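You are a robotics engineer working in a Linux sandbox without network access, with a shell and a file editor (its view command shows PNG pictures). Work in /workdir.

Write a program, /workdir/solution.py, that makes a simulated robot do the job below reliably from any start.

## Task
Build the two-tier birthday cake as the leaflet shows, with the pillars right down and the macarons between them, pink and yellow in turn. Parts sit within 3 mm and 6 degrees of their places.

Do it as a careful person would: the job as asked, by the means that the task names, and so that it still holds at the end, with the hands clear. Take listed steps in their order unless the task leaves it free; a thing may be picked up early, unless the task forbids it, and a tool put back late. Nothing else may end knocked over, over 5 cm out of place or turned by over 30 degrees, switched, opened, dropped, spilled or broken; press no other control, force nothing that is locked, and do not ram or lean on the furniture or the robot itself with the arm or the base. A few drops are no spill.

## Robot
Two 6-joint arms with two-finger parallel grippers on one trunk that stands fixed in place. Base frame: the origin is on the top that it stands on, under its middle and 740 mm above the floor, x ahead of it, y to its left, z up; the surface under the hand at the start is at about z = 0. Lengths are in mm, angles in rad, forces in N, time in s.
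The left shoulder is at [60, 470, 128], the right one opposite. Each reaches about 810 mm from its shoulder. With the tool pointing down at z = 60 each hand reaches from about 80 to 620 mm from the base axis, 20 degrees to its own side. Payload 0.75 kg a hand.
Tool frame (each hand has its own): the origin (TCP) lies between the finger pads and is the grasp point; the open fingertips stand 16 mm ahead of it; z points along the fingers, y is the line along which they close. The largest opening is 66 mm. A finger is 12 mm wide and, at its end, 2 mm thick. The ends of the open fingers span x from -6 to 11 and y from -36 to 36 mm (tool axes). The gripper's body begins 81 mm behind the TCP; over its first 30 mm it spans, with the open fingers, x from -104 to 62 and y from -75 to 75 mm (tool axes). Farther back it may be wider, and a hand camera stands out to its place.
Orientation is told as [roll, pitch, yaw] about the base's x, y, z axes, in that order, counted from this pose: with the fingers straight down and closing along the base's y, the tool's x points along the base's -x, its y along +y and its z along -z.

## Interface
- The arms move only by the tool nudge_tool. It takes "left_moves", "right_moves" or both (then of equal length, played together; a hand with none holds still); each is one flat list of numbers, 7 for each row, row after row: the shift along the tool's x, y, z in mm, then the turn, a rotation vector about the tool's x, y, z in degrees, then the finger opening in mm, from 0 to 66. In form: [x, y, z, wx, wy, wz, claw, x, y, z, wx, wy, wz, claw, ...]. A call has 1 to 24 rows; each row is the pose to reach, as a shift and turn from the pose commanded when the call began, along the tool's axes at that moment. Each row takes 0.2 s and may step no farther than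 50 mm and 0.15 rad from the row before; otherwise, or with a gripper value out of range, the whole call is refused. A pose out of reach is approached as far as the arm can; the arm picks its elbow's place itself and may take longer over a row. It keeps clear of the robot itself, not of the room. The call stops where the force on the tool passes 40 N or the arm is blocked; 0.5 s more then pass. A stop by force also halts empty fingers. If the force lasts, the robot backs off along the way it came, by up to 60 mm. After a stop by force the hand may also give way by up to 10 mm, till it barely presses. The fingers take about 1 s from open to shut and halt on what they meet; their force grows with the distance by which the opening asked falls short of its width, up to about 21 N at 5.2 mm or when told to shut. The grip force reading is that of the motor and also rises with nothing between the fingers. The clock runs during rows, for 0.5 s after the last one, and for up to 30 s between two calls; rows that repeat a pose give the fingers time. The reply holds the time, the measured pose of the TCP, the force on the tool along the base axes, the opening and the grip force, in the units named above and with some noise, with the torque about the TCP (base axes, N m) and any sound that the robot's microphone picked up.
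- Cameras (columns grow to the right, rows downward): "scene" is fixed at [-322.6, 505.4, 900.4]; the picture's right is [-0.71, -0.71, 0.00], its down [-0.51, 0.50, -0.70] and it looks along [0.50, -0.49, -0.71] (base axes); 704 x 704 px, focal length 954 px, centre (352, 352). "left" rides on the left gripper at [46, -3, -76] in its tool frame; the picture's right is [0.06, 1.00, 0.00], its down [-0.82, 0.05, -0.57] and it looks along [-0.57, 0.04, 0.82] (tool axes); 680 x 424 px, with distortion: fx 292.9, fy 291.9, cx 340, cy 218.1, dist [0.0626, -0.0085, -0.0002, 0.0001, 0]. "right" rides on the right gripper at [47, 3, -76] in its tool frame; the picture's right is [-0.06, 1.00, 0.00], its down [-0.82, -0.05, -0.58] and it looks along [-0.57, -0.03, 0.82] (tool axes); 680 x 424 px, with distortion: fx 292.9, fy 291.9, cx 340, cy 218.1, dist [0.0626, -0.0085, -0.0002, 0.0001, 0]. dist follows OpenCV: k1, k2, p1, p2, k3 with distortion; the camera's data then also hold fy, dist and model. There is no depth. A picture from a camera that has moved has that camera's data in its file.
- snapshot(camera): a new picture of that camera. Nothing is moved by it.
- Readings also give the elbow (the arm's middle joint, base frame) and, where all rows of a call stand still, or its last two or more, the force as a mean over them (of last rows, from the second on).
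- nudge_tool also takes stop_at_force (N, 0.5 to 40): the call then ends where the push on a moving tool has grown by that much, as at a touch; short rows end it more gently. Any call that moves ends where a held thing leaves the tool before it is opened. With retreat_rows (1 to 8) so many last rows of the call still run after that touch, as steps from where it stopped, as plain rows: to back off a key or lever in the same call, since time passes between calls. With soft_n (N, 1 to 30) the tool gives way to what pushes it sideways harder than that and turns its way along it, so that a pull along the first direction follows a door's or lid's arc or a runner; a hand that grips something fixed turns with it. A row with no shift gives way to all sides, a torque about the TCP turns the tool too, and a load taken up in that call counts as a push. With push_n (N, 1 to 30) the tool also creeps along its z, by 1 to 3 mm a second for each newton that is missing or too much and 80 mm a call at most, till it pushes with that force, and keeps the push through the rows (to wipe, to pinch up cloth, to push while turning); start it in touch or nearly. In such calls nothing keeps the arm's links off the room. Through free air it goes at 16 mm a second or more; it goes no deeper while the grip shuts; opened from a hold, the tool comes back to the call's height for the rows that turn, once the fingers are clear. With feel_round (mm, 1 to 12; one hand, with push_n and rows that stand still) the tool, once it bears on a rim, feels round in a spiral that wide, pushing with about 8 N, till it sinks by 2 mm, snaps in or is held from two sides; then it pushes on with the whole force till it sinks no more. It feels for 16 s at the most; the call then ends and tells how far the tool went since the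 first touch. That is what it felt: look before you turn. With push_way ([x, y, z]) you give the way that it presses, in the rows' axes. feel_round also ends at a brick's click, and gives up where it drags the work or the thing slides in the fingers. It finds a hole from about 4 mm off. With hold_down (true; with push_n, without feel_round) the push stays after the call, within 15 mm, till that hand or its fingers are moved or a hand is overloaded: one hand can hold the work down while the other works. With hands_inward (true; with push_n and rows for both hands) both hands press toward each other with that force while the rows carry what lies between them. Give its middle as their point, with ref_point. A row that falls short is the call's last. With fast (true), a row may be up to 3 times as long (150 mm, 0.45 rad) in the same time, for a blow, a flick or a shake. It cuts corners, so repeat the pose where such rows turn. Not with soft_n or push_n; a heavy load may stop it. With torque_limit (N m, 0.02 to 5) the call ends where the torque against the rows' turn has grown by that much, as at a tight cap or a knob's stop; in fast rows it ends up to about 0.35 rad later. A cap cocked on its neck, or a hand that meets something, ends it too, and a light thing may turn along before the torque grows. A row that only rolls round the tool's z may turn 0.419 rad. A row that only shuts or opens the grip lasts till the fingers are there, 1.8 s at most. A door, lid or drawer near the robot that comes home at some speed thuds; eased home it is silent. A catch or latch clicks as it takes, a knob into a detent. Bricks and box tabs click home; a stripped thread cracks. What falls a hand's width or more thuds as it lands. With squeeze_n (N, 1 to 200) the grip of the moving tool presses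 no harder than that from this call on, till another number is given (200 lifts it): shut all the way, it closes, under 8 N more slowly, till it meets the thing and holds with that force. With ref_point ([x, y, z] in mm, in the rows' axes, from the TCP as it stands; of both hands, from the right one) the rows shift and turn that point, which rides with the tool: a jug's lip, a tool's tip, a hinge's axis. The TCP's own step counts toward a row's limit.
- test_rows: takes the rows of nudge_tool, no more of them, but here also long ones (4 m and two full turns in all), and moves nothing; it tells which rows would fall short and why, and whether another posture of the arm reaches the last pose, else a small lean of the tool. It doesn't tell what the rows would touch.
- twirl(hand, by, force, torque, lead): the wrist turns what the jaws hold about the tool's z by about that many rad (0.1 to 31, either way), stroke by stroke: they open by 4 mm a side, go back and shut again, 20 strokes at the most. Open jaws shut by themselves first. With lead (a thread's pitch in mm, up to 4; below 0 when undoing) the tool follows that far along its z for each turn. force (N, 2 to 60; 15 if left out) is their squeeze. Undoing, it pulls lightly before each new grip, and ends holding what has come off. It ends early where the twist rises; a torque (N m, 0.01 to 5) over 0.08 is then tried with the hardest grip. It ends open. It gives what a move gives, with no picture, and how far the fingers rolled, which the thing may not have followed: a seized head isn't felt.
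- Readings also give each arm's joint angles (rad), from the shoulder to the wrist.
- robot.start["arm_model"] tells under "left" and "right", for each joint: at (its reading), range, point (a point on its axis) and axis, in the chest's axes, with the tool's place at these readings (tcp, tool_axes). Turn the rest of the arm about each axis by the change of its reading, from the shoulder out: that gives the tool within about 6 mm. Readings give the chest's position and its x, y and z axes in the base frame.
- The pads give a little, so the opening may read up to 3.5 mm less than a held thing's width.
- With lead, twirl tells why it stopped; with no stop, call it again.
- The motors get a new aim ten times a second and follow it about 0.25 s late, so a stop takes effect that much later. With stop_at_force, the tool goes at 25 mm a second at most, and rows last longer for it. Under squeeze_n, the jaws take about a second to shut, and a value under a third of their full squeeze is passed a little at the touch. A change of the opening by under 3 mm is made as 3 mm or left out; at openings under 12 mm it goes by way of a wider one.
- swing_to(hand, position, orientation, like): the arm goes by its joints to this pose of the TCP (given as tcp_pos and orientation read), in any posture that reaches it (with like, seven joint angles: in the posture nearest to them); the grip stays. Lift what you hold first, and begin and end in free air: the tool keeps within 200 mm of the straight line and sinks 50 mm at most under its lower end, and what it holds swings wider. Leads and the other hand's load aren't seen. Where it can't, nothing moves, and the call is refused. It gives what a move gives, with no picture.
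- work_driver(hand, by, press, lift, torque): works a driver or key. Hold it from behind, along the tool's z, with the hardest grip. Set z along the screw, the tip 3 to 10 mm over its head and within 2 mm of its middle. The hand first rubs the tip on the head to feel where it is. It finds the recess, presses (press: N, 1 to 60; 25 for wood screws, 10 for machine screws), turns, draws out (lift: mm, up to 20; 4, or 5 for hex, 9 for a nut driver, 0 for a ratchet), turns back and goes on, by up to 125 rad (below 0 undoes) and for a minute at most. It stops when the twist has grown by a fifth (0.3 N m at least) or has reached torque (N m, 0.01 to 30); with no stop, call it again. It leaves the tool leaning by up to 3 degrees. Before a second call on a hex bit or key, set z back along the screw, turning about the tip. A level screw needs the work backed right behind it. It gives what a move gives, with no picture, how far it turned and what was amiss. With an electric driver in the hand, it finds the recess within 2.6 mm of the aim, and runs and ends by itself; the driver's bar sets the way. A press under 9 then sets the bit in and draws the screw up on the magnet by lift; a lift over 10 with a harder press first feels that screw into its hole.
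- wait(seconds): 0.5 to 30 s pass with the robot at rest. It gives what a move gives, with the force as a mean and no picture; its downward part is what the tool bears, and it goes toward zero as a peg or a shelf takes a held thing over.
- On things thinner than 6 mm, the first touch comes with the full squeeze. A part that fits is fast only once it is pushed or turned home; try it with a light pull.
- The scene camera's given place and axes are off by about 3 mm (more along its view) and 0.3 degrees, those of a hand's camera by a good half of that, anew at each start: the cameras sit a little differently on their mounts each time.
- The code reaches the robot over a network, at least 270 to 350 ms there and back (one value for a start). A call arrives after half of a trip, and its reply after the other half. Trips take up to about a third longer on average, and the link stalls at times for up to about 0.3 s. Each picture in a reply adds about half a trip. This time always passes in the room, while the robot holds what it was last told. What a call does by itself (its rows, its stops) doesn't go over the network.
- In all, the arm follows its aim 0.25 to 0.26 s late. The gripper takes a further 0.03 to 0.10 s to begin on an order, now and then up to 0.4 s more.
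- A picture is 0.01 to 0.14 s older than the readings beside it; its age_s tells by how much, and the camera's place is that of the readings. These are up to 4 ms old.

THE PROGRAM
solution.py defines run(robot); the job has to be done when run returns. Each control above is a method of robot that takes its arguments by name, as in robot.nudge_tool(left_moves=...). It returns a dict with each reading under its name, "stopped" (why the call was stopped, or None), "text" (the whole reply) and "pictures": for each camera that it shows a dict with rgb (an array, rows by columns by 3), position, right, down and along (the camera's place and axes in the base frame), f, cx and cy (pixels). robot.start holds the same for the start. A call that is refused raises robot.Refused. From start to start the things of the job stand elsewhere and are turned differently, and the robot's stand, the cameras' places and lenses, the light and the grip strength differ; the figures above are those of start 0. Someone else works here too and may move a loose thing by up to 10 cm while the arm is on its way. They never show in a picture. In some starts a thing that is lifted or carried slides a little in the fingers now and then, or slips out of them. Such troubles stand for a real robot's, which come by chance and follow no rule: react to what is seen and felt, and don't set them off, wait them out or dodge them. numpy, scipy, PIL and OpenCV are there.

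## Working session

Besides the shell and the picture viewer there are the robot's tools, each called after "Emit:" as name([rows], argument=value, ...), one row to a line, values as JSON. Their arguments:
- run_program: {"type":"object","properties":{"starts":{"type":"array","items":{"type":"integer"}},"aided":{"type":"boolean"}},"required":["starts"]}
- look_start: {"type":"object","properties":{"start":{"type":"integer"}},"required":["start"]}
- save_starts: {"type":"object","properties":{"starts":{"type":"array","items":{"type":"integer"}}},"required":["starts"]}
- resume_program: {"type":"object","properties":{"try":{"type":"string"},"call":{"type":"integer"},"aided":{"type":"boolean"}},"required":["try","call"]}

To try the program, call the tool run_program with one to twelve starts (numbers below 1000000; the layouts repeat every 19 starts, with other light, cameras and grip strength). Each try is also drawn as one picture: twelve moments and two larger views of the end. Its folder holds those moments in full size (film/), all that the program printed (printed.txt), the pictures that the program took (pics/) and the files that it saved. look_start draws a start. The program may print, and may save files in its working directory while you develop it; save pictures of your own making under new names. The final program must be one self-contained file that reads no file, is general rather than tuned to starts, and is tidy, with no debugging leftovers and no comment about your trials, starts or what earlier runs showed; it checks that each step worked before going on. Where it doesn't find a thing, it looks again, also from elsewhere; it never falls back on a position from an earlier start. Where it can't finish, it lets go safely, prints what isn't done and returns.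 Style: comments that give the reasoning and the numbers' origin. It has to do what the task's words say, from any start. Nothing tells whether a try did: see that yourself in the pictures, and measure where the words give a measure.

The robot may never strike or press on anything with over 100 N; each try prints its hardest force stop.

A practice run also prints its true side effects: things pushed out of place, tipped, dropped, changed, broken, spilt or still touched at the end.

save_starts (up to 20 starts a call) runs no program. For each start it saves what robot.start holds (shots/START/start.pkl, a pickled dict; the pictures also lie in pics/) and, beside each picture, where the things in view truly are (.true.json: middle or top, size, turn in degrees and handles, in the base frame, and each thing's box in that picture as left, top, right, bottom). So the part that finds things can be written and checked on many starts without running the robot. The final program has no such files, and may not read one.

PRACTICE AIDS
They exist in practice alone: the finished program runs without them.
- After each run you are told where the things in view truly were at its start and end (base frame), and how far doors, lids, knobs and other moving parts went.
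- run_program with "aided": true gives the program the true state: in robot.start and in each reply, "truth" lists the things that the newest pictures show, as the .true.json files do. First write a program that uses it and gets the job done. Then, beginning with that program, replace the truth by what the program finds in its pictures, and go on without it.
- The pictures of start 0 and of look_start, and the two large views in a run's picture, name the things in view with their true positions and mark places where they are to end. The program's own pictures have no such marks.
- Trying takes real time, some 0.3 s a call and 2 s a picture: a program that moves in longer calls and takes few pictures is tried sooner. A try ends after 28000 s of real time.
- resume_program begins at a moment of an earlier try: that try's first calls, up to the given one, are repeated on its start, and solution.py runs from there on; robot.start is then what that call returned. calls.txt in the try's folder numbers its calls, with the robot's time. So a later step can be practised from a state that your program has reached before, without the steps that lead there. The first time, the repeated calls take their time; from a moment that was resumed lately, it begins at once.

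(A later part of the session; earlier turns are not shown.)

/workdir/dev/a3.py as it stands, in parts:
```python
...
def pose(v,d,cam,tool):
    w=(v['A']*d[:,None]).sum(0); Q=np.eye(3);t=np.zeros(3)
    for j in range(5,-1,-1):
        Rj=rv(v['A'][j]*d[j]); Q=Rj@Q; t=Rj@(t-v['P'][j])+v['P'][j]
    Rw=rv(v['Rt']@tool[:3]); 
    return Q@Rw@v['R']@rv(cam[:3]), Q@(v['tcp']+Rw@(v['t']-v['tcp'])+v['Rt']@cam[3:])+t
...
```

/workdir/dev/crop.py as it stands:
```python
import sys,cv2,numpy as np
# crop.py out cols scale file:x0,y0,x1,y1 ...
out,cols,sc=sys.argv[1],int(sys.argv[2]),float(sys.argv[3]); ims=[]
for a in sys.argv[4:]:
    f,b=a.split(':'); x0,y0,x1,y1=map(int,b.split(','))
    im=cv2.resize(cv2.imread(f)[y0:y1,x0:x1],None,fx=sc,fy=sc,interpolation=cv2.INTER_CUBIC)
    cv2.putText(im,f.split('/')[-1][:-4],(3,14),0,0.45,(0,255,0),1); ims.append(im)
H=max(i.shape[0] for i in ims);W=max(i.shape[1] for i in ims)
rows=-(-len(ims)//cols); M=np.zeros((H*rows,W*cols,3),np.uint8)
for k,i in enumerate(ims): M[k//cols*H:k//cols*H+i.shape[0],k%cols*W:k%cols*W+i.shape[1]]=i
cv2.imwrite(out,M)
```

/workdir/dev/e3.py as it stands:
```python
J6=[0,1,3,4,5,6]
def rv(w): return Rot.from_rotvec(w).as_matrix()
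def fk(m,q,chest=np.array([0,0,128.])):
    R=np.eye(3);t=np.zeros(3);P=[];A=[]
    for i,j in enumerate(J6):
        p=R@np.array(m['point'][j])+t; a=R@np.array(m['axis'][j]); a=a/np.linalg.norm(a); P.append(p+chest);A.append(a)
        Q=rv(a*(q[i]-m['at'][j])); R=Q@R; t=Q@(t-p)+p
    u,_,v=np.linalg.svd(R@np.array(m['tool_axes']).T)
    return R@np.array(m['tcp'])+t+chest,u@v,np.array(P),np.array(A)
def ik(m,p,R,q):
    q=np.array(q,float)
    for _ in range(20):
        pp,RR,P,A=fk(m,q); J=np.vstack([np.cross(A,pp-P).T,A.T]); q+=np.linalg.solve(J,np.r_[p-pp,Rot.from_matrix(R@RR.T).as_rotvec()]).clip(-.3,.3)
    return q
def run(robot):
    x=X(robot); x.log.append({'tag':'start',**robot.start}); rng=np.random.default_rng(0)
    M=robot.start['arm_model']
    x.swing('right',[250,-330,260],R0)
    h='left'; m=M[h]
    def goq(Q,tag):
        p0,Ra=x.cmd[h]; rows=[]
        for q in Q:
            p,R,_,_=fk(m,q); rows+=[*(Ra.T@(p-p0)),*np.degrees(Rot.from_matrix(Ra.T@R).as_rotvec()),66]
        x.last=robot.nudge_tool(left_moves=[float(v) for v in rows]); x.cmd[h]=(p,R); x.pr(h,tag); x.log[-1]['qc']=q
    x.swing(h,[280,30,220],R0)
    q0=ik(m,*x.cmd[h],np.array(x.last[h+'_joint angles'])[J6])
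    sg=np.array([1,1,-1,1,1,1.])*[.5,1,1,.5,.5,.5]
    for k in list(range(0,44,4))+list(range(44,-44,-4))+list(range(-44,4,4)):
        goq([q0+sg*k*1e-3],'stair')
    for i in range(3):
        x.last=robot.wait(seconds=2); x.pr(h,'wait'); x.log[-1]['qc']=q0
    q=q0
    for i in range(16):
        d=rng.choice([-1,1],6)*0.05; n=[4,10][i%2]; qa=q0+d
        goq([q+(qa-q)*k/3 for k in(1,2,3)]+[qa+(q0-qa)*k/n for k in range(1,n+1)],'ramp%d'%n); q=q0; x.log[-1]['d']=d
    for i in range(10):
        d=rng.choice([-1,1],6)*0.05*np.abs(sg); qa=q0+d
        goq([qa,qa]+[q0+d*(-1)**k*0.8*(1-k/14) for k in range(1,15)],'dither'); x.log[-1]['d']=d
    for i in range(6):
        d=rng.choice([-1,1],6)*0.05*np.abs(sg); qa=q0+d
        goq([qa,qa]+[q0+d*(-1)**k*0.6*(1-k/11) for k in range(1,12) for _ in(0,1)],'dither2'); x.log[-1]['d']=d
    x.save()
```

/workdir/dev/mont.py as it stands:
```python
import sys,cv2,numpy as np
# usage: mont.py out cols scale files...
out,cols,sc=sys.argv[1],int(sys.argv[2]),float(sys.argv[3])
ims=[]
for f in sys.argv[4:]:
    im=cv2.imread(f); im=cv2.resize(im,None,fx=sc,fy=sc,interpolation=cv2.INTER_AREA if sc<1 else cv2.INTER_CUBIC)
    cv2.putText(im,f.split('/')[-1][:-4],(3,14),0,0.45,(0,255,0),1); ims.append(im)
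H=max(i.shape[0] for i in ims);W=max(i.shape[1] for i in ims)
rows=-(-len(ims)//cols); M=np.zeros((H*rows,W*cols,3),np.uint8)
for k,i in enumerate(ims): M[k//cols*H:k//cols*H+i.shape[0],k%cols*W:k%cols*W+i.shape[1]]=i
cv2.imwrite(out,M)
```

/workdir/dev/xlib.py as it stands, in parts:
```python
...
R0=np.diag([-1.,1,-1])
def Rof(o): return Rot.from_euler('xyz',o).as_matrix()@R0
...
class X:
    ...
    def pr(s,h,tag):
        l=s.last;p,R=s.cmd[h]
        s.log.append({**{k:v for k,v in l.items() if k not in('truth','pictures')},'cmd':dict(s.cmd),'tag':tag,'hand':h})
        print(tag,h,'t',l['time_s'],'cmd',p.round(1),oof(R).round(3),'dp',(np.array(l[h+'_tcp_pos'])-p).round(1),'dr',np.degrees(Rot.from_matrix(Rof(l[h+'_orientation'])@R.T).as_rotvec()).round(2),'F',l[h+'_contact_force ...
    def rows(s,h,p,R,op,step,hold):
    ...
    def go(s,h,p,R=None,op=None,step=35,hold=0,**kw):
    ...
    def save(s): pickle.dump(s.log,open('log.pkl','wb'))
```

```bash
cd /workdir; cat > dev/a4.py <<'E'
from ana import *
import re
exec(open('e3.py').read().split('def run')[0])
S=pickle.load(open('/workdir/shots/3/start.pkl','rb')); m=S['arm_model']['left']
q0=ik(m,np.array([280,30,220.]),R0,np.array(m['at'])[J6])
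sg=np.array([1,1,-1,1,1,1.])*[.5,1,1,.5,.5,.5]
ks=list(range(0,44,4))+list(range(44,-44,-4))+list(range(-44,4,4))
rng=np.random.default_rng(0); i=0
for l in open('/workdir/runs/005_start3/printed.txt'):
    t=l.split()[0]
    if t not in('stair','wait','ramp4','ramp10'): continue
    g=[np.array(b.replace(',',' ').split(),float) for b in re.findall(r'\[([^\]]*)\]',l)[:5]]
    qc=q0+sg*ks[i]*1e-3 if t=='stair' else q0
    p,R,_,_=fk(m,qc); q=ik(m,p+g[2],rv(np.radians(g[3]))@R,qc)
    print(t,ks[i] if t=='stair' else '',((q-q0)*1e3).round(1),((q-qc)*1e3).round(0), rng.choice([-1,1],6) if t[0]=='r' else ''); i+=1
E
cd dev; python3 a4.py
```

```text
stair 0 [-0.8 11.3 11.4 -1.5  2.3 -3.1] [-1. 11. 11. -1.  2. -3.] 
stair 4 [-1.2 11.9 10.5 -0.5  3.2 -0.4] [-3.  8. 15. -2.  1. -2.] 
stair 8 [-0.9 11.7 11.3 -0.5 -2.1  1.9] [-5.  4. 19. -4. -6. -2.] 
stair 12 [ 1.2 22.1  0.2  2.9 10.3  5.5] [-5. 10. 12. -3.  4. -0.] 
stair 16 [ 2.  24.9 -2.9  2.1 12.3  6.2] [-6.  9. 13. -6.  4. -2.] 
stair 20 [ 6.1 26.8 -2.   3.8 10.5  4.4] [-4.  7. 18. -6.  0. -6.] 
stair 24 [ 6.6 32.9 -8.2 12.9 12.7  6.6] [-5.  9. 16.  1.  1. -5.] 
stair 28 [ 6.5 33.9 -9.9 14.  11.6  8.8] [-7.  6. 18.  0. -2. -5.] 
stair 32 [  9.4  36.1 -10.5  14.1  10.   11.7] [-7.  4. 22. -2. -6. -4.] 
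stair 36 [ 11.8  40.9 -14.4  16.1  14.5  16.3] [-6.  5. 22. -2. -3. -2.] 
stair 40 [ 13.8  41.6 -11.8  17.1  11.5  20.5] [-6.  2. 28. -3. -9.  0.] 
stair 44 [ 15.1  49.  -24.3  19.4  20.9  18.2] [-7.  5. 20. -3. -1. -4.] 
stair 40 [ 17.1  49.1 -24.5  17.8  20.3  20.1] [-3.  9. 15. -2.  0.  0.] 
stair 36 [ 16.8  48.9 -24.8  18.9  13.5  20. ] [-1. 13. 11.  1. -4.  2.] 
stair 32 [ 17.3  50.5 -27.4  18.   16.4  20.2] [ 1. 18.  5.  2.  0.  4.] 
stair 28 [ 17.   50.  -22.7  19.1  14.9  20.1] [ 3. 22.  5.  5.  1.  6.] 
stair 24 [ 16.3  49.7 -12.2   9.9   7.1  17.6] [ 4. 26. 12. -2. -5.  6.] 
stair 20 [ 16.3  49.5 -11.8   9.7   6.9  15.5] [ 6. 29.  8. -0. -3.  6.] 
stair 16 [ 15.7  49.  -12.1   9.7  12.2  12.9] [ 8. 33.  4.  2.  4.  5.] 
stair 12 [ 11.7  48.7 -12.4   9.5  12.9   8.8] [ 6. 37. -0.  3.  7.  3.] 
stair 8 [10.6 40.9 -4.4  5.2  5.   4.2] [ 7. 33.  4.  1.  1.  0.] 
stair 4 [ 7.  38.4 -1.1  5.   4.4  2.5] [ 5. 34.  3.  3.  2.  1.] 
stair 0 [ 7.1 30.8  6.8  2.4 -1.9  2.3] [ 7. 31.  7.  2. -2.  2.] 
stair -4 [ 5.  27.  11.6  2.3 -2.9  1. ] [ 7. 31.  8.  4. -1.  3.] 
stair -8 [ 1.9 26.3 12.8  1.9 -2.4  1.9] [ 6. 34.  5.  6.  2.  6.] 
stair -12 [ -0.6  12.5  29.   -2.8 -13.8  -3.2] [ 5. 24. 17.  3. -8.  3.] 
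stair -16 [-4.8 14.  25.4 -2.  -9.  -7.3] [ 3. 30.  9.  6. -1.  1.] 
stair -20 [-5.8 13.6 25.6 -2.1 -8.7 -8.2] [ 4. 34.  6.  8.  1.  2.] 
stair -24 [ -5.7  12.   24.6 -12.   -9.   -9.8] [ 6. 36.  1. -0.  3.  2.] 
stair -28 [ -6.6  11.9  24.2 -12.2  -8.5 -13.6] [ 7. 40. -4.  2.  5.  0.] 
stair -32 [ -8.6   5.2  29.3 -14.9 -14.9 -14.2] [ 7. 37. -3.  1.  1.  2.] 
stair -36 [-11.8   3.3  30.2 -13.3 -14.4 -14. ] [ 6. 39. -6.  5.  4.  4.] 
stair -40 [-15.3  -3.1  36.6 -14.  -13.5 -15.7] [ 5. 37. -3.  6.  7.  4.] 
stair -44 [-17.5  -8.2  42.  -15.2 -20.1 -20. ] [ 4. 36. -2.  7.  2.  2.] 
stair -40 [-17.7  -8.4  42.2 -15.3 -20.3 -20.2] [ 2. 32.  2.  5. -0. -0.] 
stair -36 [-17.7  -9.8  44.4 -16.1 -23.8 -20.2] [ 0. 26.  8.  2. -6. -2.] 
stair -32 [-18.7  -8.8  42.4 -14.  -13.8 -21. ] [-3. 23. 10.  2.  2. -5.] 
stair -28 [-17.9  -8.7  41.6 -15.9 -13.9 -20.5] [-4. 19. 14. -2.  0. -7.] 
stair -24 [-17.5  -7.7  32.4 -14.4  -8.2 -18. ] [-6. 16.  8. -2.  4. -6.] 
stair -20 [-14.   -7.7  31.9 -15.2 -10.6 -14.6] [-4. 12. 12. -5. -1. -5.] 
stair -16 [-12.9   1.2  17.  -12.5   1.4 -10.1] [-5. 17.  1. -4.  9. -2.] 
stair -12 [ -9.9   0.7  18.1 -12.3   0.8  -7.1] [-4. 13.  6. -6.  7. -1.] 
stair -8 [ -9.7   1.6  16.9 -12.5   1.   -6.9] [-6. 10.  9. -8.  5. -3.] 
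stair -4 [-10.    5.6  16.   -0.6  -0.5  -6.2] [-8. 10. 12.  1.  1. -4.] 
stair 0 [-5.6  8.1 15.5 -1.4 -0.8 -6.1] [-6.  8. 15. -1. -1. -6.] 
wait  [-4.9  8.  14.8 -0.7 -1.9 -7.1] [-5.  8. 15. -1. -2. -7.] 
wait  [-4.6  9.9 11.8 -0.7 -0.7 -6.8] [-5. 10. 12. -1. -1. -7.] 
wait  [-4.1 11.1  9.4 -0.7  0.5 -6.3] [-4. 11.  9. -1.  1. -6.] 
ramp4  [  4.1  31.5  20.2  -2.3  -3.4 -10.8] [  4.  31.  20.  -2.  -3. -11.] [ 1  1  1 -1 -1 -1]
ramp10  [-5.8  8.2 11.9  0.9 -6.1  3.3] [-6.  8. 12.  1. -6.  3.] [-1 -1 -1  1  1  1]
ramp4  [ 3.  34.2 20.5  4.4 -0.2  5.1] [ 3. 34. 21.  4. -0.  5.] [1 1 1 1 1 1]
ramp10  [ 7.1 36.   0.5 -2.5  3.6 -4.7] [ 7. 36.  1. -2.  4. -5.] [ 1  1 -1  1  1 -1]
ramp4  [-5.5 37.  12.5 -3.7  5.4  5.4] [-6. 37. 12. -4.  5.  5.] [-1  1  1 -1  1  1]
ramp10  [ 4.4 10.4  7.2  0.9  3.  -0.5] [ 4. 10.  7.  1.  3. -1.] [ 1 -1 -1  1 -1  1]
ramp4  [-3.5 -0.2 16.3 -3.2 -9.9 -1.1] [ -3.  -0.  16.  -3. -10.  -1.] [-1 -1 -1 -1 -1 -1]
ramp10  [-6.3  9.8  2.7  1.   5.8  2.8] [-6. 10.  3.  1.  6.  3.] [-1 -1 -1  1  1  1]
ramp4  [-8.2 37.8  7.9 -0.7  3.   3.2] [-8. 38.  8. -1.  3.  3.] [-1  1  1 -1 -1  1]
ramp10  [ 5.6 36.6 -0.4  0.2  4.   2.4] [ 6. 37. -0.  0.  4.  2.] [ 1  1 -1  1  1  1]
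ramp4  [ 3.7 35.1 14.6 -0.8  4.7 -7.1] [ 4. 35. 15. -1.  5. -7.] [ 1  1  1 -1  1 -1]
ramp10  [ 8.2 32.6 15.3  1.6 -0.1 -4.1] [ 8. 33. 15.  2. -0. -4.] [ 1  1  1  1 -1 -1]
ramp4  [-5.8 12.7  5.7  3.3  6.6  3.7] [-6. 13.  6.  3.  7.  4.] [-1 -1  1  1 -1  1]
ramp10  [ 9.   7.1 16.7  0.3 -0.1 -3. ] [ 9.  7. 17.  0. -0. -3.] [ 1 -1  1  1 -1 -1]
ramp4  [ 5.2 33.2 17.8 -0.6  1.4 -4.5] [ 5. 33. 18. -1.  1. -4.] [ 1  1  1 -1  1 -1]
ramp10  [-6.7 33.8  2.5  1.5 -1.   5.2] [-7. 34.  3.  1. -1.  5.] [-1  1 -1 -1  1  1]
```

```bash
cd /workdir; sed -i "s/^        print(tag,h/        print(tag,h/; s/list(l.get('pictures',{}).keys()))/file=open('dbg.txt','a'))/" dev/xlib.py; python3 - <<'E'
s=open('/workdir/dev/e3.py').read()
a=s.index("    for k in list(range(0,44,4))")
s=s[:a]+'''    amp=np.array([.5,1,-1,.5,.5,.5])
    q=q0
    for name,seq in (('ditherA',[(-1)**k*0.03*(1-k/16) for k in range(1,17)]),('ditherB',[(-1)**k*0.03*(1-k/10) for k in range(1,11) for _ in(0,1)]),('ditherC',[(-1)**k*0.025 for k in range(1,7)]+[0])):
        for i in range(8):
            d=rng.choice([-1,1],6)*0.03*np.abs(amp); qa=q0+d
            goq([qa,qa]+[q0+amp*v for v in seq],name); x.log[-1]['d']=d
    P=np.array([280,30,220.])
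    x.go(h,P)
    for n in (3,8,20):
        for i in range(6):
            x.go(h,P+[0,0,40],step=20); x.log[-1]['tag']='up'
            x.go(h,P+[i*0.7,0,0],step=40/n+.01); x.log[-1]['tag']='down%d'%n
    x.go(h,P+[0,0,40],step=20)
    for i in range(16):
        x.go(h,P+[0,0,36-4*i]); x.log[-1]['tag']='step'
    x.save()
'''
open('/workdir/dev/e3.py','w').write(s)
E
cat dev/xlib.py dev/e3.py > solution.py
```

```text
(no output)
```

Emit:
run_program(starts=[3])

```text
start 3: the program ran to its end; ended at 201 s after 80 calls; force stops 0; side effects: none; picture: runs/006_start3/film.png
truly, at the start (base frame, mm): large blue cake middle [328.0, 19.0, 35.0], turned -87.0 degrees; white cake pillar middle [191.0, 356.0, 59.0], turned -99.0 degrees; white cake pillar middle [184.0, 312.0, 59.0], turned -99.0 degrees; white cake pillar middle [176.0, 267.0, 59.0], turned -99.0 degrees; white cake pillar middle [169.0, 223.0, 59.0], turned -99.0 degrees; pink macaron middle [94.0, -97.0, 11.0], turned -152.0 degrees; yellow macaron middle [136.0, -255.0, 11.0], turned -123.0 degrees; pink macaron middle [268.0, -364.0, 11.0], turned -86.0 degrees; yellow macaron middle [210.0, -200.0, 11.0], turned -115.0 degrees; small white cake middle [315.0, -212.0, 69.0], turned -92.0 degrees; red candle middle [290.0, 344.0, 45.0], turned -90.0 degrees; red candle middle [291.0, 304.0, 45.0], turned -90.0 degrees; red candle middle [291.0, 224.0, 45.0], turned -90.0 degrees; red candle middle [291.0, 184.0, 45.0], turned -90.0 degrees; gold star topper middle [433.0, 282.0, 6.0], turned -87.0 degrees; steel riser ring middle [315.0, -212.0, 25.0], turned -92.0 degrees
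truly, at the end (base frame, mm): large blue cake middle [328.0, 19.0, 35.0], turned -87.0 degrees; white cake pillar middle [191.0, 356.0, 59.0], turned -99.0 degrees; white cake pillar middle [184.0, 312.0, 59.0], turned -99.0 degrees; white cake pillar middle [176.0, 267.0, 59.0], turned -99.0 degrees; white cake pillar middle [169.0, 223.0, 59.0], turned -99.0 degrees; pink macaron middle [94.0, -97.0, 11.0], turned -152.0 degrees; yellow macaron middle [136.0, -255.0, 11.0], turned -123.0 degrees; pink macaron middle [268.0, -364.0, 11.0], turned -86.0 degrees; yellow macaron middle [210.0, -200.0, 11.0], turned -115.0 degrees; small white cake middle [315.0, -212.0, 69.0], turned -92.0 degrees; red candle middle [290.0, 344.0, 45.0], turned -90.0 degrees; red candle middle [291.0, 304.0, 45.0], turned -90.0 degrees; red candle middle [291.0, 224.0, 45.0], turned -90.0 degrees; red candle middle [291.0, 184.0, 45.0], turned -90.0 degrees; gold star topper middle [433.0, 282.0, 6.0], turned -87.0 degrees; steel riser ring middle [315.0, -212.0, 25.0], turned -92.0 degrees
```

```bash
cd /workdir; cut -d' ' -f1,5- $(ls -d runs/* | tail -1)/dbg.txt | sed 's/cmd\(.*\)\[[^]]*\] dp/\1 dp/; s/op 66.*//' 
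```

```text
swing  [ 250. -330.  260.]  dp [ 1.1  2.8 -2.9] dr [-0.63  0.63  0.12] F [0.6, -0.4, 0.2] 
swing  [280.  30. 220.]  dp [-0.5  2.4 -9.3] dr [ 1.61  0.8  -0.41] F [-1.4, 2.8, -1.6] 
ditherA  [280.  30. 220.]  dp [ -0.1   0.2 -15.9] dr [1.89 0.92 0.1 ] F [-0.8, 0.8, -1.2] 
ditherA  [280.  30. 220.]  dp [  0.3  -0.1 -12.4] dr [1.49 0.69 0.11] F [-0.6, 0.1, -0.2] 
ditherA  [280.  30. 220.]  dp [ -0.9  -0.1 -12.7] dr [ 1.72  0.8  -0.13] F [-1.1, 2.5, -1.0] 
ditherA  [280.  30. 220.]  dp [ -0.8   0.2 -15.6] dr [2.   0.98 0.1 ] F [-0.2, 1.2, -0.9] 
ditherA  [280.  30. 220.]  dp [  1.2   1.2 -12.6] dr [1.66 0.81 0.27] F [-1.1, 1.7, -1.5] 
ditherA  [280.  30. 220.]  dp [  0.   -1.1 -11.5] dr [1.49 0.69 0.05] F [0.1, -0.7, 0.1] 
ditherA  [280.  30. 220.]  dp [ 0.6  0.8 -9.4] dr [1.26 0.63 0.11] F [-0.7, 3.3, -1.6] 
ditherA  [280.  30. 220.]  dp [ 0.8  1.  -9.9] dr [1.49 0.69 0.16] F [-1.1, 2.2, -1.1] 
ditherB  [280.  30. 220.]  dp [ -0.4  -1.1 -16.6] dr [ 1.72  0.86 -0.01] F [1.6, -4.1, 0.8] 
ditherB  [280.  30. 220.]  dp [ -0.3  -0.7 -14.7] dr [ 1.84  0.97 -0.24] F [0.9, -1.8, -0.6] 
ditherB  [280.  30. 220.]  dp [ -0.4  -1.4 -13.2] dr [ 1.49  0.92 -0.13] F [1.0, -0.7, 0.5] 
ditherB  [280.  30. 220.]  dp [  0.   -1.  -13.1] dr [ 1.38  0.8  -0.18] F [1.3, -2.0, 1.1] 
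ditherB  [280.  30. 220.]  dp [  0.8  -1.1 -11.1] dr [ 1.2   0.63 -0.12] F [1.5, -2.8, 1.3] 
ditherB  [280.  30. 220.]  dp [  1.2  -0.9 -12.4] dr [1.37 0.52 0.11] F [0.9, -2.6, 1.2] 
ditherB  [280.  30. 220.]  dp [ -0.6  -0.1 -14.9] dr [ 1.72  0.86 -0.13] F [1.6, -2.3, 0.8] 
ditherB  [280.  30. 220.]  dp [  0.   -1.1 -14.3] dr [1.72 0.92 0.1 ] F [1.4, -1.7, 0.3] 
ditherC  [280.  30. 220.]  dp [ -0.3  -0.6 -11.4] dr [1.43 0.92 0.27] F [1.1, -2.0, 0.5] 
ditherC  [280.  30. 220.]  dp [ -2.9  -1.2 -13.6] dr [ 1.61  0.86 -0.13] F [0.9, -3.1, 0.8] 
ditherC  [280.  30. 220.]  dp [ -1.6  -1.8 -12.2] dr [ 1.32  0.92 -0.13] F [1.7, -1.9, 0.3] 
ditherC  [280.  30. 220.]  dp [ -0.1  -1.  -13.3] dr [ 1.32  0.69 -0.01] F [1.4, -2.4, 1.3] 
ditherC  [280.  30. 220.]  dp [ -1.4  -1.  -10.9] dr [ 1.38  0.97 -0.01] F [-0.6, 0.5, 0.8] 
ditherC  [280.  30. 220.]  dp [  0.4  -2.4 -17.5] dr [ 1.72  0.92 -0.01] F [2.1, -4.8, 0.8] 
ditherC  [280.  30. 220.]  dp [ -1.   -0.5 -12.9] dr [ 1.32  0.8  -0.01] F [1.4, -2.6, 1.3] 
ditherC  [280.  30. 220.]  dp [ -1.5  -0.1 -13.2] dr [ 1.49  0.8  -0.01] F [0.9, -0.6, -0.4] 
go  [280.  30. 220.]  dp [ -1.4  -0.1 -13.2] dr [ 1.49  0.8  -0.01] F [0.8, 0.6, 0.2] 
go  [280.  30. 260.]  dp [-1.7  0.  -9.3] dr [ 1.32  0.69 -0.12] F [-1.8, 2.9, -1.8] 
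go  [280.  30. 220.]  dp [ -0.2  -2.4 -17.3] dr [ 2.01  1.09 -0.02] F [1.6, -4.2, 0.8] 
go  [280.  30. 260.]  dp [-0.8 -1.5 -9. ] dr [ 1.32  0.69 -0.18] F [-1.2, 3.4, -2.2] 
go  [280.7  30.  220. ]  dp [ -0.1  -3.5 -17. ] dr [ 2.01  1.09 -0.02] F [2.3, -3.6, 1.4] 
go  [280.  30. 260.]  dp [-1.1 -0.8 -9.6] dr [ 1.2   0.69 -0.18] F [-2.0, 4.0, -2.9] 
go  [281.4  30.  220. ]  dp [ -0.8  -3.2 -17.2] dr [ 2.01  1.09 -0.02] F [2.4, -4.5, 1.6] 
go  [280.  30. 260.]  dp [-1.7  0.7 -8.7] dr [ 1.32  0.68 -0.24] F [-2.2, 4.7, -1.8] 
go  [282.1  30.  220. ]  dp [ -1.   -3.7 -17.4] dr [ 2.01  1.09 -0.13] F [2.2, -3.7, 1.3] 
go  [280.  30. 260.]  dp [-1.1  0.  -9. ] dr [ 1.2   0.68 -0.29] F [-1.8, 3.3, -1.7] 
go  [282.8  30.  220. ]  dp [ -1.9  -3.  -17.3] dr [ 2.01  1.08 -0.25] F [2.0, -4.2, 1.9] 
go  [280.  30. 260.]  dp [-1.3  0.4 -9.5] dr [ 1.32  0.68 -0.29] F [-1.8, 3.0, -0.9] 
go  [283.5  30.  220. ]  dp [ -2.1  -3.3 -17.8] dr [ 2.01  1.08 -0.25] F [1.8, -4.5, 0.4] 
go  [280.  30. 260.]  dp [-0.5 -0.4 -9.9] dr [ 1.32  0.57 -0.24] F [-1.7, 4.4, -1.9] 
go  [280.  30. 220.]  dp [  0.7  -2.2 -17.1] dr [ 2.01  0.97 -0.02] F [3.0, -4.7, 0.7] 
go  [280.  30. 260.]  dp [-0.9  0.1 -8.3] dr [ 1.2   0.57 -0.18] F [-2.1, 3.8, -2.0] 
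go  [280.7  30.  220. ]  dp [  0.8  -3.2 -18. ] dr [ 2.01  1.09 -0.02] F [2.2, -4.7, 0.8] 
go  [280.  30. 260.]  dp [-1.   0.7 -8.7] dr [ 1.32  0.57 -0.24] F [-2.7, 4.9, -1.5] 
go  [281.4  30.  220. ]  dp [ -0.1  -2.6 -16.9] dr [ 2.01  0.97 -0.02] F [1.7, -3.3, 1.9] 
go  [280.  30. 260.]  dp [-0.9  0.8 -9.2] dr [ 1.32  0.57 -0.12] F [-3.1, 3.2, -2.3] 
go  [282.1  30.  220. ]  dp [ -0.3  -3.2 -17.5] dr [ 2.01  0.97 -0.02] F [3.4, -4.4, 1.8] 
go  [280.  30. 260.]  dp [-0.8  1.  -8.9] dr [ 1.32  0.63 -0.12] F [-2.0, 3.6, -1.8] 
go  [282.8  30.  220. ]  dp [ -1.1  -3.1 -16.9] dr [ 2.01  1.09 -0.13] F [1.9, -4.7, 1.3] 
go  [280.  30. 260.]  dp [-0.5  0.8 -9.9] dr [ 1.32  0.57 -0.18] F [-2.1, 3.7, -2.6] 
go  [283.5  30.  220. ]  dp [ -1.7  -2.8 -17.9] dr [ 2.01  1.09 -0.19] F [2.6, -4.3, 0.5] 
go  [280.  30. 260.]  dp [-0.4  1.2 -8.9] dr [ 1.32  0.57 -0.18] F [-1.9, 4.1, -3.1] 
go  [280.  30. 220.]  dp [  1.5  -1.9 -17.7] dr [ 2.01  0.97 -0.13] F [2.5, -4.3, 1.8] 
go  [280.  30. 260.]  dp [  0.4  -0.6 -10.4] dr [ 1.32  0.57 -0.18] F [-2.2, 3.2, -1.4] 
go  [280.7  30.  220. ]  dp [  1.1  -2.5 -16.3] dr [ 1.89  0.97 -0.07] F [2.5, -3.1, 1.3] 
go  [280.  30. 260.]  dp [-0.3  1.3 -9.1] dr [ 1.32  0.57 -0.18] F [-1.7, 3.2, -2.5] 
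go  [281.4  30.  220. ]  dp [  0.2  -2.3 -17.2] dr [ 2.01  1.03 -0.02] F [2.4, -4.4, 1.0] 
go  [280.  30. 260.]  dp [ 0.2 -0.2 -9.5] dr [ 1.26  0.63 -0.18] F [-1.9, 3.8, -2.7] 
go  [282.1  30.  220. ]  dp [ -0.3  -2.7 -16.7] dr [ 2.01  0.97 -0.02] F [1.8, -3.6, 1.5] 
go  [280.  30. 260.]  dp [ 0.5 -0.5 -9.2] dr [ 1.32  0.57 -0.18] F [-2.6, 3.6, -2.4] 
go  [282.8  30.  220. ]  dp [  0.   -3.9 -17.2] dr [ 2.01  0.97 -0.02] F [2.5, -3.8, 1.6] 
go  [280.  30. 260.]  dp [ 0.5 -0.3 -9.1] dr [ 1.2   0.57 -0.12] F [-1.5, 3.9, -2.0] 
go  [283.5  30.  220. ]  dp [ -0.9  -3.9 -17.5] dr [ 2.01  0.97 -0.02] F [2.5, -3.8, 1.0] 
go  [280.  30. 260.]  dp [ 0.4  0.7 -8.7] dr [ 1.2   0.57 -0.12] F [-1.3, 3.4, -2.3] 
go  [280.  30. 256.]  dp [ 1.3 -1.1 -7.9] dr [ 1.09  0.57 -0.12] F [1.0, -2.1, 1.5] 
go  [280.  30. 252.]  dp [  2.   -2.2 -14.7] dr [ 1.72  0.91 -0.13] F [1.5, -3.9, 1.1] 
go  [280.  30. 248.]  dp [  2.2  -3.  -17.6] dr [ 2.01  0.97 -0.07] F [1.7, -4.1, 1.7] 
go  [280.  30. 244.]  dp [  1.9  -2.  -17.7] dr [ 2.01  0.97 -0.02] F [2.5, -4.4, 1.3] 
go  [280.  30. 240.]  dp [  2.2  -2.5 -17.5] dr [ 2.01  0.97 -0.02] F [2.4, -4.6, 1.4] 
go  [280.  30. 236.]  dp [  2.1  -2.3 -17.3] dr [ 1.89  1.03 -0.02] F [2.9, -3.7, 1.5] 
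go  [280.  30. 232.]  dp [  1.8  -1.5 -17.1] dr [ 2.01  1.03 -0.02] F [3.1, -5.0, 1.8] 
go  [280.  30. 228.]  dp [  2.   -1.6 -17.7] dr [ 2.01  1.03 -0.02] F [1.7, -4.8, 1.3] 
go  [280.  30. 224.]  dp [  1.4  -1.8 -17. ] dr [ 2.01  1.03 -0.02] F [2.4, -4.5, 1.3] 
go  [280.  30. 220.]  dp [  1.9  -1.5 -17.6] dr [ 2.01  1.03 -0.02] F [3.6, -4.7, 2.2] 
go  [280.  30. 216.]  dp [  1.6  -1.  -18.5] dr [ 2.01  1.09 -0.02] F [0.4, -3.7, 1.5] 
go  [280.  30. 212.]  dp [  1.4  -0.9 -18.1] dr [ 2.01  1.09 -0.02] F [2.4, -4.2, 1.6] 
go  [280.  30. 208.]  dp [  1.5  -0.9 -17.8] dr [ 2.01  1.09 -0.02] F [2.8, -4.1, 0.9] 
go  [280.  30. 204.]  dp [  1.2  -0.3 -17.5] dr [2.   0.98 0.1 ] F [2.8, -4.2, 1.3] 
go  [280.  30. 200.]  dp [  1.1  -0.7 -16.8] dr [2.   0.98 0.1 ] F [2.0, -3.6, 1.0] 
go  [280.  30. 196.]  dp [  1.4  -0.8 -17.5] dr [2.   0.98 0.1 ] F [1.7, -3.7, 1.3] 
```

```bash
cd /workdir/dev; cat > a5.py <<'E'
from ana import *
import json
np.set_printoptions(suppress=True,linewidth=200,precision=2)
for i in range(19):
    S=pickle.load(open(f'/workdir/shots/{i}/start.pkl','rb')); s=f'{i} '
    for h in('left','right'):
        m=S['arm_model'][h];p=S['pictures'][h]; Rt=Rof(S[h+'_orientation']); 
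        s+=f"{Rt.T@(p['position']-S[h+'_tcp_pos'])} al{Rt.T@p['along']} r{Rt.T@p['right']} f{p['f']} {p['cx']},{p['cy']} k{p['dist'][0]:.2f} {p['rgb'].shape[:2]}| " if h=='left' else ''
    big=[t for t in json.load(open(f'/workdir/shots/{i}/pics/000_scene.true.json'))['things'] if t['name']=='large blue cake'][0]['centre']
    dl=np.hypot(big[0]-60,big[1]-470);dr=np.hypot(big[0]-60,big[1]+470)
    def amin(d,z):
        for a in range(0,90):
            if np.hypot(d-200*np.sin(np.radians(a)),z+200*np.cos(np.radians(a))-128)<585: return a
    print(s,'dl %.0f dr %.0f'%(dl,dr),'pil',amin(dl+52,190),'cand',amin(dl+27,250),'mac',amin(dr+62,150),'plate',amin(dr-70,165),'Rcand',amin(dr,250))
E
python3 a5.py
```

```text
0 [ 46.55  -2.55 -76.31] al[-0.57  0.03  0.82] r[0.06 1.   0.  ] f292.9 340.0,218.1 k0.06 (424, 680)|  dl 555 dr 471 pil 23 cand 25 mac 0 plate 0 Rcand 0
1 [ 46.81  -2.82 -76.21] al[-0.57  0.03  0.82] r[0.06 1.   0.  ] f292.9 340.0,218.1 k0.06 (424, 680)|  dl 475 dr 580 pil 2 cand 4 mac 28 plate 0 Rcand 24
2 [ 46.32  -2.82 -75.92] al[-0.57  0.03  0.82] r[0.06 1.   0.  ] f292.9 340.0,218.1 k0.06 (424, 680)|  dl 608 dr 444 pil 37 cand 38 mac 0 plate 0 Rcand 0
3 [ 46.4   -2.96 -76.11] al[-0.57  0.04  0.82] r[0.06 1.   0.  ] f292.9 340.0,218.1 k0.06 (424, 680)|  dl 525 dr 558 pil 15 cand 17 mac 22 plate 0 Rcand 19
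4 [ 46.65  -2.62 -76.31] al[-0.57  0.04  0.82] r[ 0.06  1.   -0.  ] f292.9 340.0,218.1 k0.06 (424, 680)|  dl 557 dr 567 pil 24 cand 25 mac 24 plate 0 Rcand 21
5 [ 46.54  -2.75 -76.02] al[-0.57  0.03  0.82] r[0.06 1.   0.  ] f292.9 340.0,218.1 k0.06 (424, 680)|  dl 486 dr 509 pil 5 cand 7 mac 9 plate 0 Rcand 6
6 [ 46.25  -2.56 -76.12] al[-0.57  0.03  0.82] r[ 0.06  1.   -0.  ] f292.9 340.0,218.1 k0.06 (424, 680)|  dl 589 dr 531 pil 32 cand 33 mac 15 plate 0 Rcand 12
7 [ 46.42  -3.   -76.3 ] al[-0.57  0.04  0.82] r[ 0.06  1.   -0.  ] f292.9 340.0,218.1 k0.06 (424, 680)|  dl 446 dr 564 pil 0 cand 0 mac 23 plate 0 Rcand 20
8 [ 46.35  -2.83 -76.02] al[-0.57  0.03  0.82] r[ 0.06  1.   -0.  ] f292.9 340.0,218.1 k0.06 (424, 680)|  dl 532 dr 532 pil 17 cand 19 mac 15 plate 0 Rcand 12
9 [ 46.5   -2.62 -76.19] al[-0.57  0.03  0.82] r[0.06 1.   0.  ] f292.9 340.0,218.1 k0.06 (424, 680)|  dl 505 dr 602 pil 10 cand 12 mac 34 plate 0 Rcand 30
10 [ 46.53  -3.07 -76.31] al[-0.57  0.04  0.82] r[ 0.06  1.   -0.  ] f292.9 340.0,218.1 k0.06 (424, 680)|  dl 572 dr 502 pil 27 cand 29 mac 7 plate 0 Rcand 4
11 [ 46.95  -2.86 -75.91] al[-0.58  0.03  0.82] r[0.06 1.   0.  ] f292.9 340.0,218.1 k0.06 (424, 680)|  dl 532 dr 545 pil 17 cand 19 mac 18 plate 0 Rcand 16
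12 [ 46.4   -3.01 -76.17] al[-0.57  0.04  0.82] r[ 0.06  1.   -0.  ] f292.9 340.0,218.1 k0.06 (424, 680)|  dl 579 dr 493 pil 29 cand 31 mac 4 plate 0 Rcand 2
13 [ 46.64  -2.83 -76.21] al[-0.57  0.04  0.82] r[ 0.06  1.   -0.  ] f292.9 340.0,218.1 k0.06 (424, 680)|  dl 564 dr 509 pil 25 cand 27 mac 9 plate 0 Rcand 6
14 [ 46.04  -2.77 -76.13] al[-0.57  0.03  0.82] r[0.06 1.   0.  ] f292.9 340.0,218.1 k0.06 (424, 680)|  dl 527 dr 456 pil 16 cand 18 mac 0 plate 0 Rcand 0
15 [ 46.24  -2.75 -75.82] al[-0.57  0.03  0.82] r[ 0.06  1.   -0.  ] f292.9 340.0,218.1 k0.06 (424, 680)|  dl 520 dr 497 pil 14 cand 16 mac 6 plate 0 Rcand 3
16 [ 46.54  -2.8  -76.21] al[-0.57  0.03  0.82] r[ 0.06  1.   -0.  ] f292.9 340.0,218.1 k0.06 (424, 680)|  dl 507 dr 499 pil 10 cand 13 mac 6 plate 0 Rcand 4
17 [ 46.47  -2.87 -76.13] al[-0.58  0.03  0.82] r[0.06 1.   0.  ] f292.9 340.0,218.1 k0.06 (424, 680)|  dl 489 dr 577 pil 6 cand 8 mac 27 plate 0 Rcand 24
18 [ 46.56  -2.54 -76.31] al[-0.58  0.03  0.82] r[0.06 1.   0.  ] f292.9 340.0,218.1 k0.06 (424, 680)|  dl 497 dr 478 pil 8 cand 10 mac 0 plate 0 Rcand 0
```

```bash
mkdir -p /workdir/src && cd /workdir
cat > dev/a6.py <<'E'
from ana import *
np.set_printoptions(suppress=True,linewidth=200,precision=2)
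# sag/friction model from run 004
L=pickle.load(open('/workdir/runs/004_start3/log.pkl','rb')); S=L[0]
rows=[]
for h in('left','right'):
    m=S['arm_model'][h]; prev=None
    for o in L:
        if o['tag']=='go' and o['hand']==h:
            q=np.array(o[h+'_joint angles']); p,R,P,A=fk(m,q); pc,Rc=o['cmd'][h]
            def f(x):
                qq=q.copy();qq[J6]+=x; p,R,_,_=fk(m,qq); return np.r_[p-pc,200*Rot.from_matrix(R@Rc.T).as_rotvec()]
            d=least_squares(f,np.zeros(6)).x; qc=q[J6]+d
            g=np.array([0,0,-1.]); ms=[(P[2]*.5+P[1]*.5,0.8,1),((P[2]+P[4])/2,0.7,2),(p-R[:,2]*120,0.8,5)]
            tau=np.array([sum(mm*A[j]@np.cross(c-P[j],g) for c,mm,k in ms if k>=j) for j in range(6)])/100
            if prev is not None: rows.append((-d*1000,qc-prev,tau))
            prev=qc
E_,D,T=map(np.array,zip(*rows))
for j in range(6):
    ok=abs(D[:,j])>0.04
    A=np.c_[np.ones(ok.sum()),T[ok,j],np.sign(D[ok,j])]; c=np.linalg.lstsq(A,E_[ok,j],rcond=None)[0]; print(j,c,np.std(A@c-E_[ok,j]).round(1),T[:,j].min().round(2),T[:,j].max().round(2))
import glob
for f in sorted(glob.glob('/workdir/runs/003_start18/pics/*t.png')):
    im=cv2.imread(f)[...,::-1]; print(f[-14:],np.median(im[245:265,20:80].reshape(-1,3),0),np.percentile(im.reshape(-1,3),[50,99],axis=0).ravel())
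E
cd dev; python3 a6.py
```

```text
0 [-0.22  0.   -4.2 ] 2.2 0.0 0.0
1 [ 0.15  2.29 -8.13] 8.2 1.59 8.38
2 [ 49.44 -10.65  -6.41] 9.1 3.04 3.69
3 [-0.39 17.53 -1.7 ] 2.6 -0.32 0.32
4 [-0.72  6.1  -1.56] 5.3 -0.19 0.34
5 [   -0.53 -6813.49    -5.31] 3.3 -0.0 0.0
s/000_left.png [30. 27. 22.] [104.  97.  82. 211. 197. 171.]
/000_right.png [39. 36. 30.] [132. 126. 107. 244. 232. 198.]
/004_right.png [42. 39. 33.] [131. 126. 107. 248. 235. 204.]
/007_right.png [34. 32. 26.] [127. 122. 104. 230. 217. 188.]
/009_right.png [33. 30. 25.] [124. 119. 101. 228. 215. 186.]
/011_right.png [34. 32. 26.] [121. 115.  98. 226. 214. 186.]
/014_right.png [36. 33. 27.] [129. 124. 105. 242. 230. 199.]
/016_right.png [36. 33. 27.] [120. 115.  99. 228. 217. 188.]
/018_right.png [35. 32. 27.] [ 82.  92. 108. 227. 215. 193.]
/021_right.png [30. 28. 24.] [ 60.  70. 108. 219. 199. 192.]
/023_right.png [36. 33. 27.] [120. 114.  99. 241. 231. 196.]
/025_right.png [36. 34. 28.] [129. 123. 106. 250. 240. 206.]
/028_right.png [41. 39. 32.] [133. 127. 111. 252. 237. 204.]
/030_right.png [36. 33. 28.] [130. 123. 103. 250. 229. 198.]
/033_right.png [40. 37. 32.] [120. 119. 108. 252. 228. 204.]
s/036_left.png [30. 27. 21.] [113. 105.  84. 230. 217. 188.]
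s/038_left.png [33. 30. 24.] [126. 116.  94. 247. 234. 204.]
s/041_left.png [32. 29. 23.] [116. 107.  86. 239. 225. 195.]
s/043_left.png [31. 28. 22.] [114. 105.  82. 234. 221. 192.]
s/047_left.png [30. 27. 22.] [113. 104.  70. 217. 194. 160.]
s/049_left.png [34. 32. 27.] [125. 113.  85. 190. 159. 136.]
s/052_left.png [33. 43. 71.] [ 62.  59.  56. 226. 210. 179.]
```

```bash
cd /workdir && cat > dev/a7.py <<'E'
from ana import *
np.set_printoptions(suppress=True,linewidth=200,precision=2)
for run in('004_start3','006_start3'):
  L=pickle.load(open(f'/workdir/runs/{run}/log.pkl','rb')); S=L[0]
  rows=[]
  for h in('left','right'):
    m=S['arm_model'][h]
    for o in L:
        if o.get('hand')==h:
            q=np.array(o[h+'_joint angles']); p,R,P,A=fk(m,q); pc,Rc=o['cmd'][h]
            def f(x):
                qq=q.copy();qq[J6]+=x; p,R,_,_=fk(m,qq); return np.r_[p-pc,200*Rot.from_matrix(R@Rc.T).as_rotvec()]
            d=least_squares(f,np.zeros(6)).x
            g=np.array([0,0,-1.]); ms=[(P[2]*.5+P[1]*.5,0.8,1),((P[2]+P[4])/2,0.7,2),(p-R[:,2]*120,0.8,5)]
            tau=np.array([sum(mm*A[j]@np.cross(c-P[j],g) for c,mm,k in ms if k>=j) for j in range(6)])/100
            t=np.cross(A,p-P)@np.array(o[h+'_contact_force'])/1000+A@np.array(o[h+'_ft_torque'])
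            rows.append((d,t,tau))
  D,T,G=map(np.array,zip(*rows))
  for j in range(6):
    A=np.c_[D[:,j],G[:,j],np.ones(len(D))]; c=np.linalg.lstsq(A,T[:,j],rcond=None)[0]; print(j,c,np.std(A@c-T[:,j]).round(2),np.std(T[:,j]).round(2), 'sag/tau mrad',(c[1]/c[0]*1000).round(2), (c[2]/c[0]*1000).round(1))
E
cd dev; python3 a7.py
```

```text
0 [-15.63   0.    -0.  ] 0.25 0.26 sag/tau mrad -0.0 0.3
1 [ 9.95  0.08 -0.16] 0.28 0.33 sag/tau mrad 7.86 -15.7
2 [-40.62  -0.93   2.92] 0.63 0.83 sag/tau mrad 23.0 -71.9
3 [3.25 0.15 0.01] 0.1 0.1 sag/tau mrad 44.82 3.4
4 [ 8.68 -2.41  0.33] 0.56 0.63 sag/tau mrad -277.96 38.4
5 [-2.6   1.88  0.  ] 0.02 0.03 sag/tau mrad -722.32 -0.6
0 [ 7.54  0.   -0.03] 0.23 0.23 sag/tau mrad 0.0 -4.5
1 [23.36  0.05  0.21] 0.28 0.4 sag/tau mrad 2.12 8.9
2 [-37.41  -5.19  16.76] 0.5 0.86 sag/tau mrad 138.68 -447.8
3 [-198.71  339.43    0.2 ] 0.09 0.09 sag/tau mrad -1708.16 -1.0
4 [ 10.46 129.26   2.47] 0.44 0.72 sag/tau mrad 12361.96 236.5
5 [ -3.57 223.71  -0.01] 0.02 0.02 sag/tau mrad -62593.27 1.6
```

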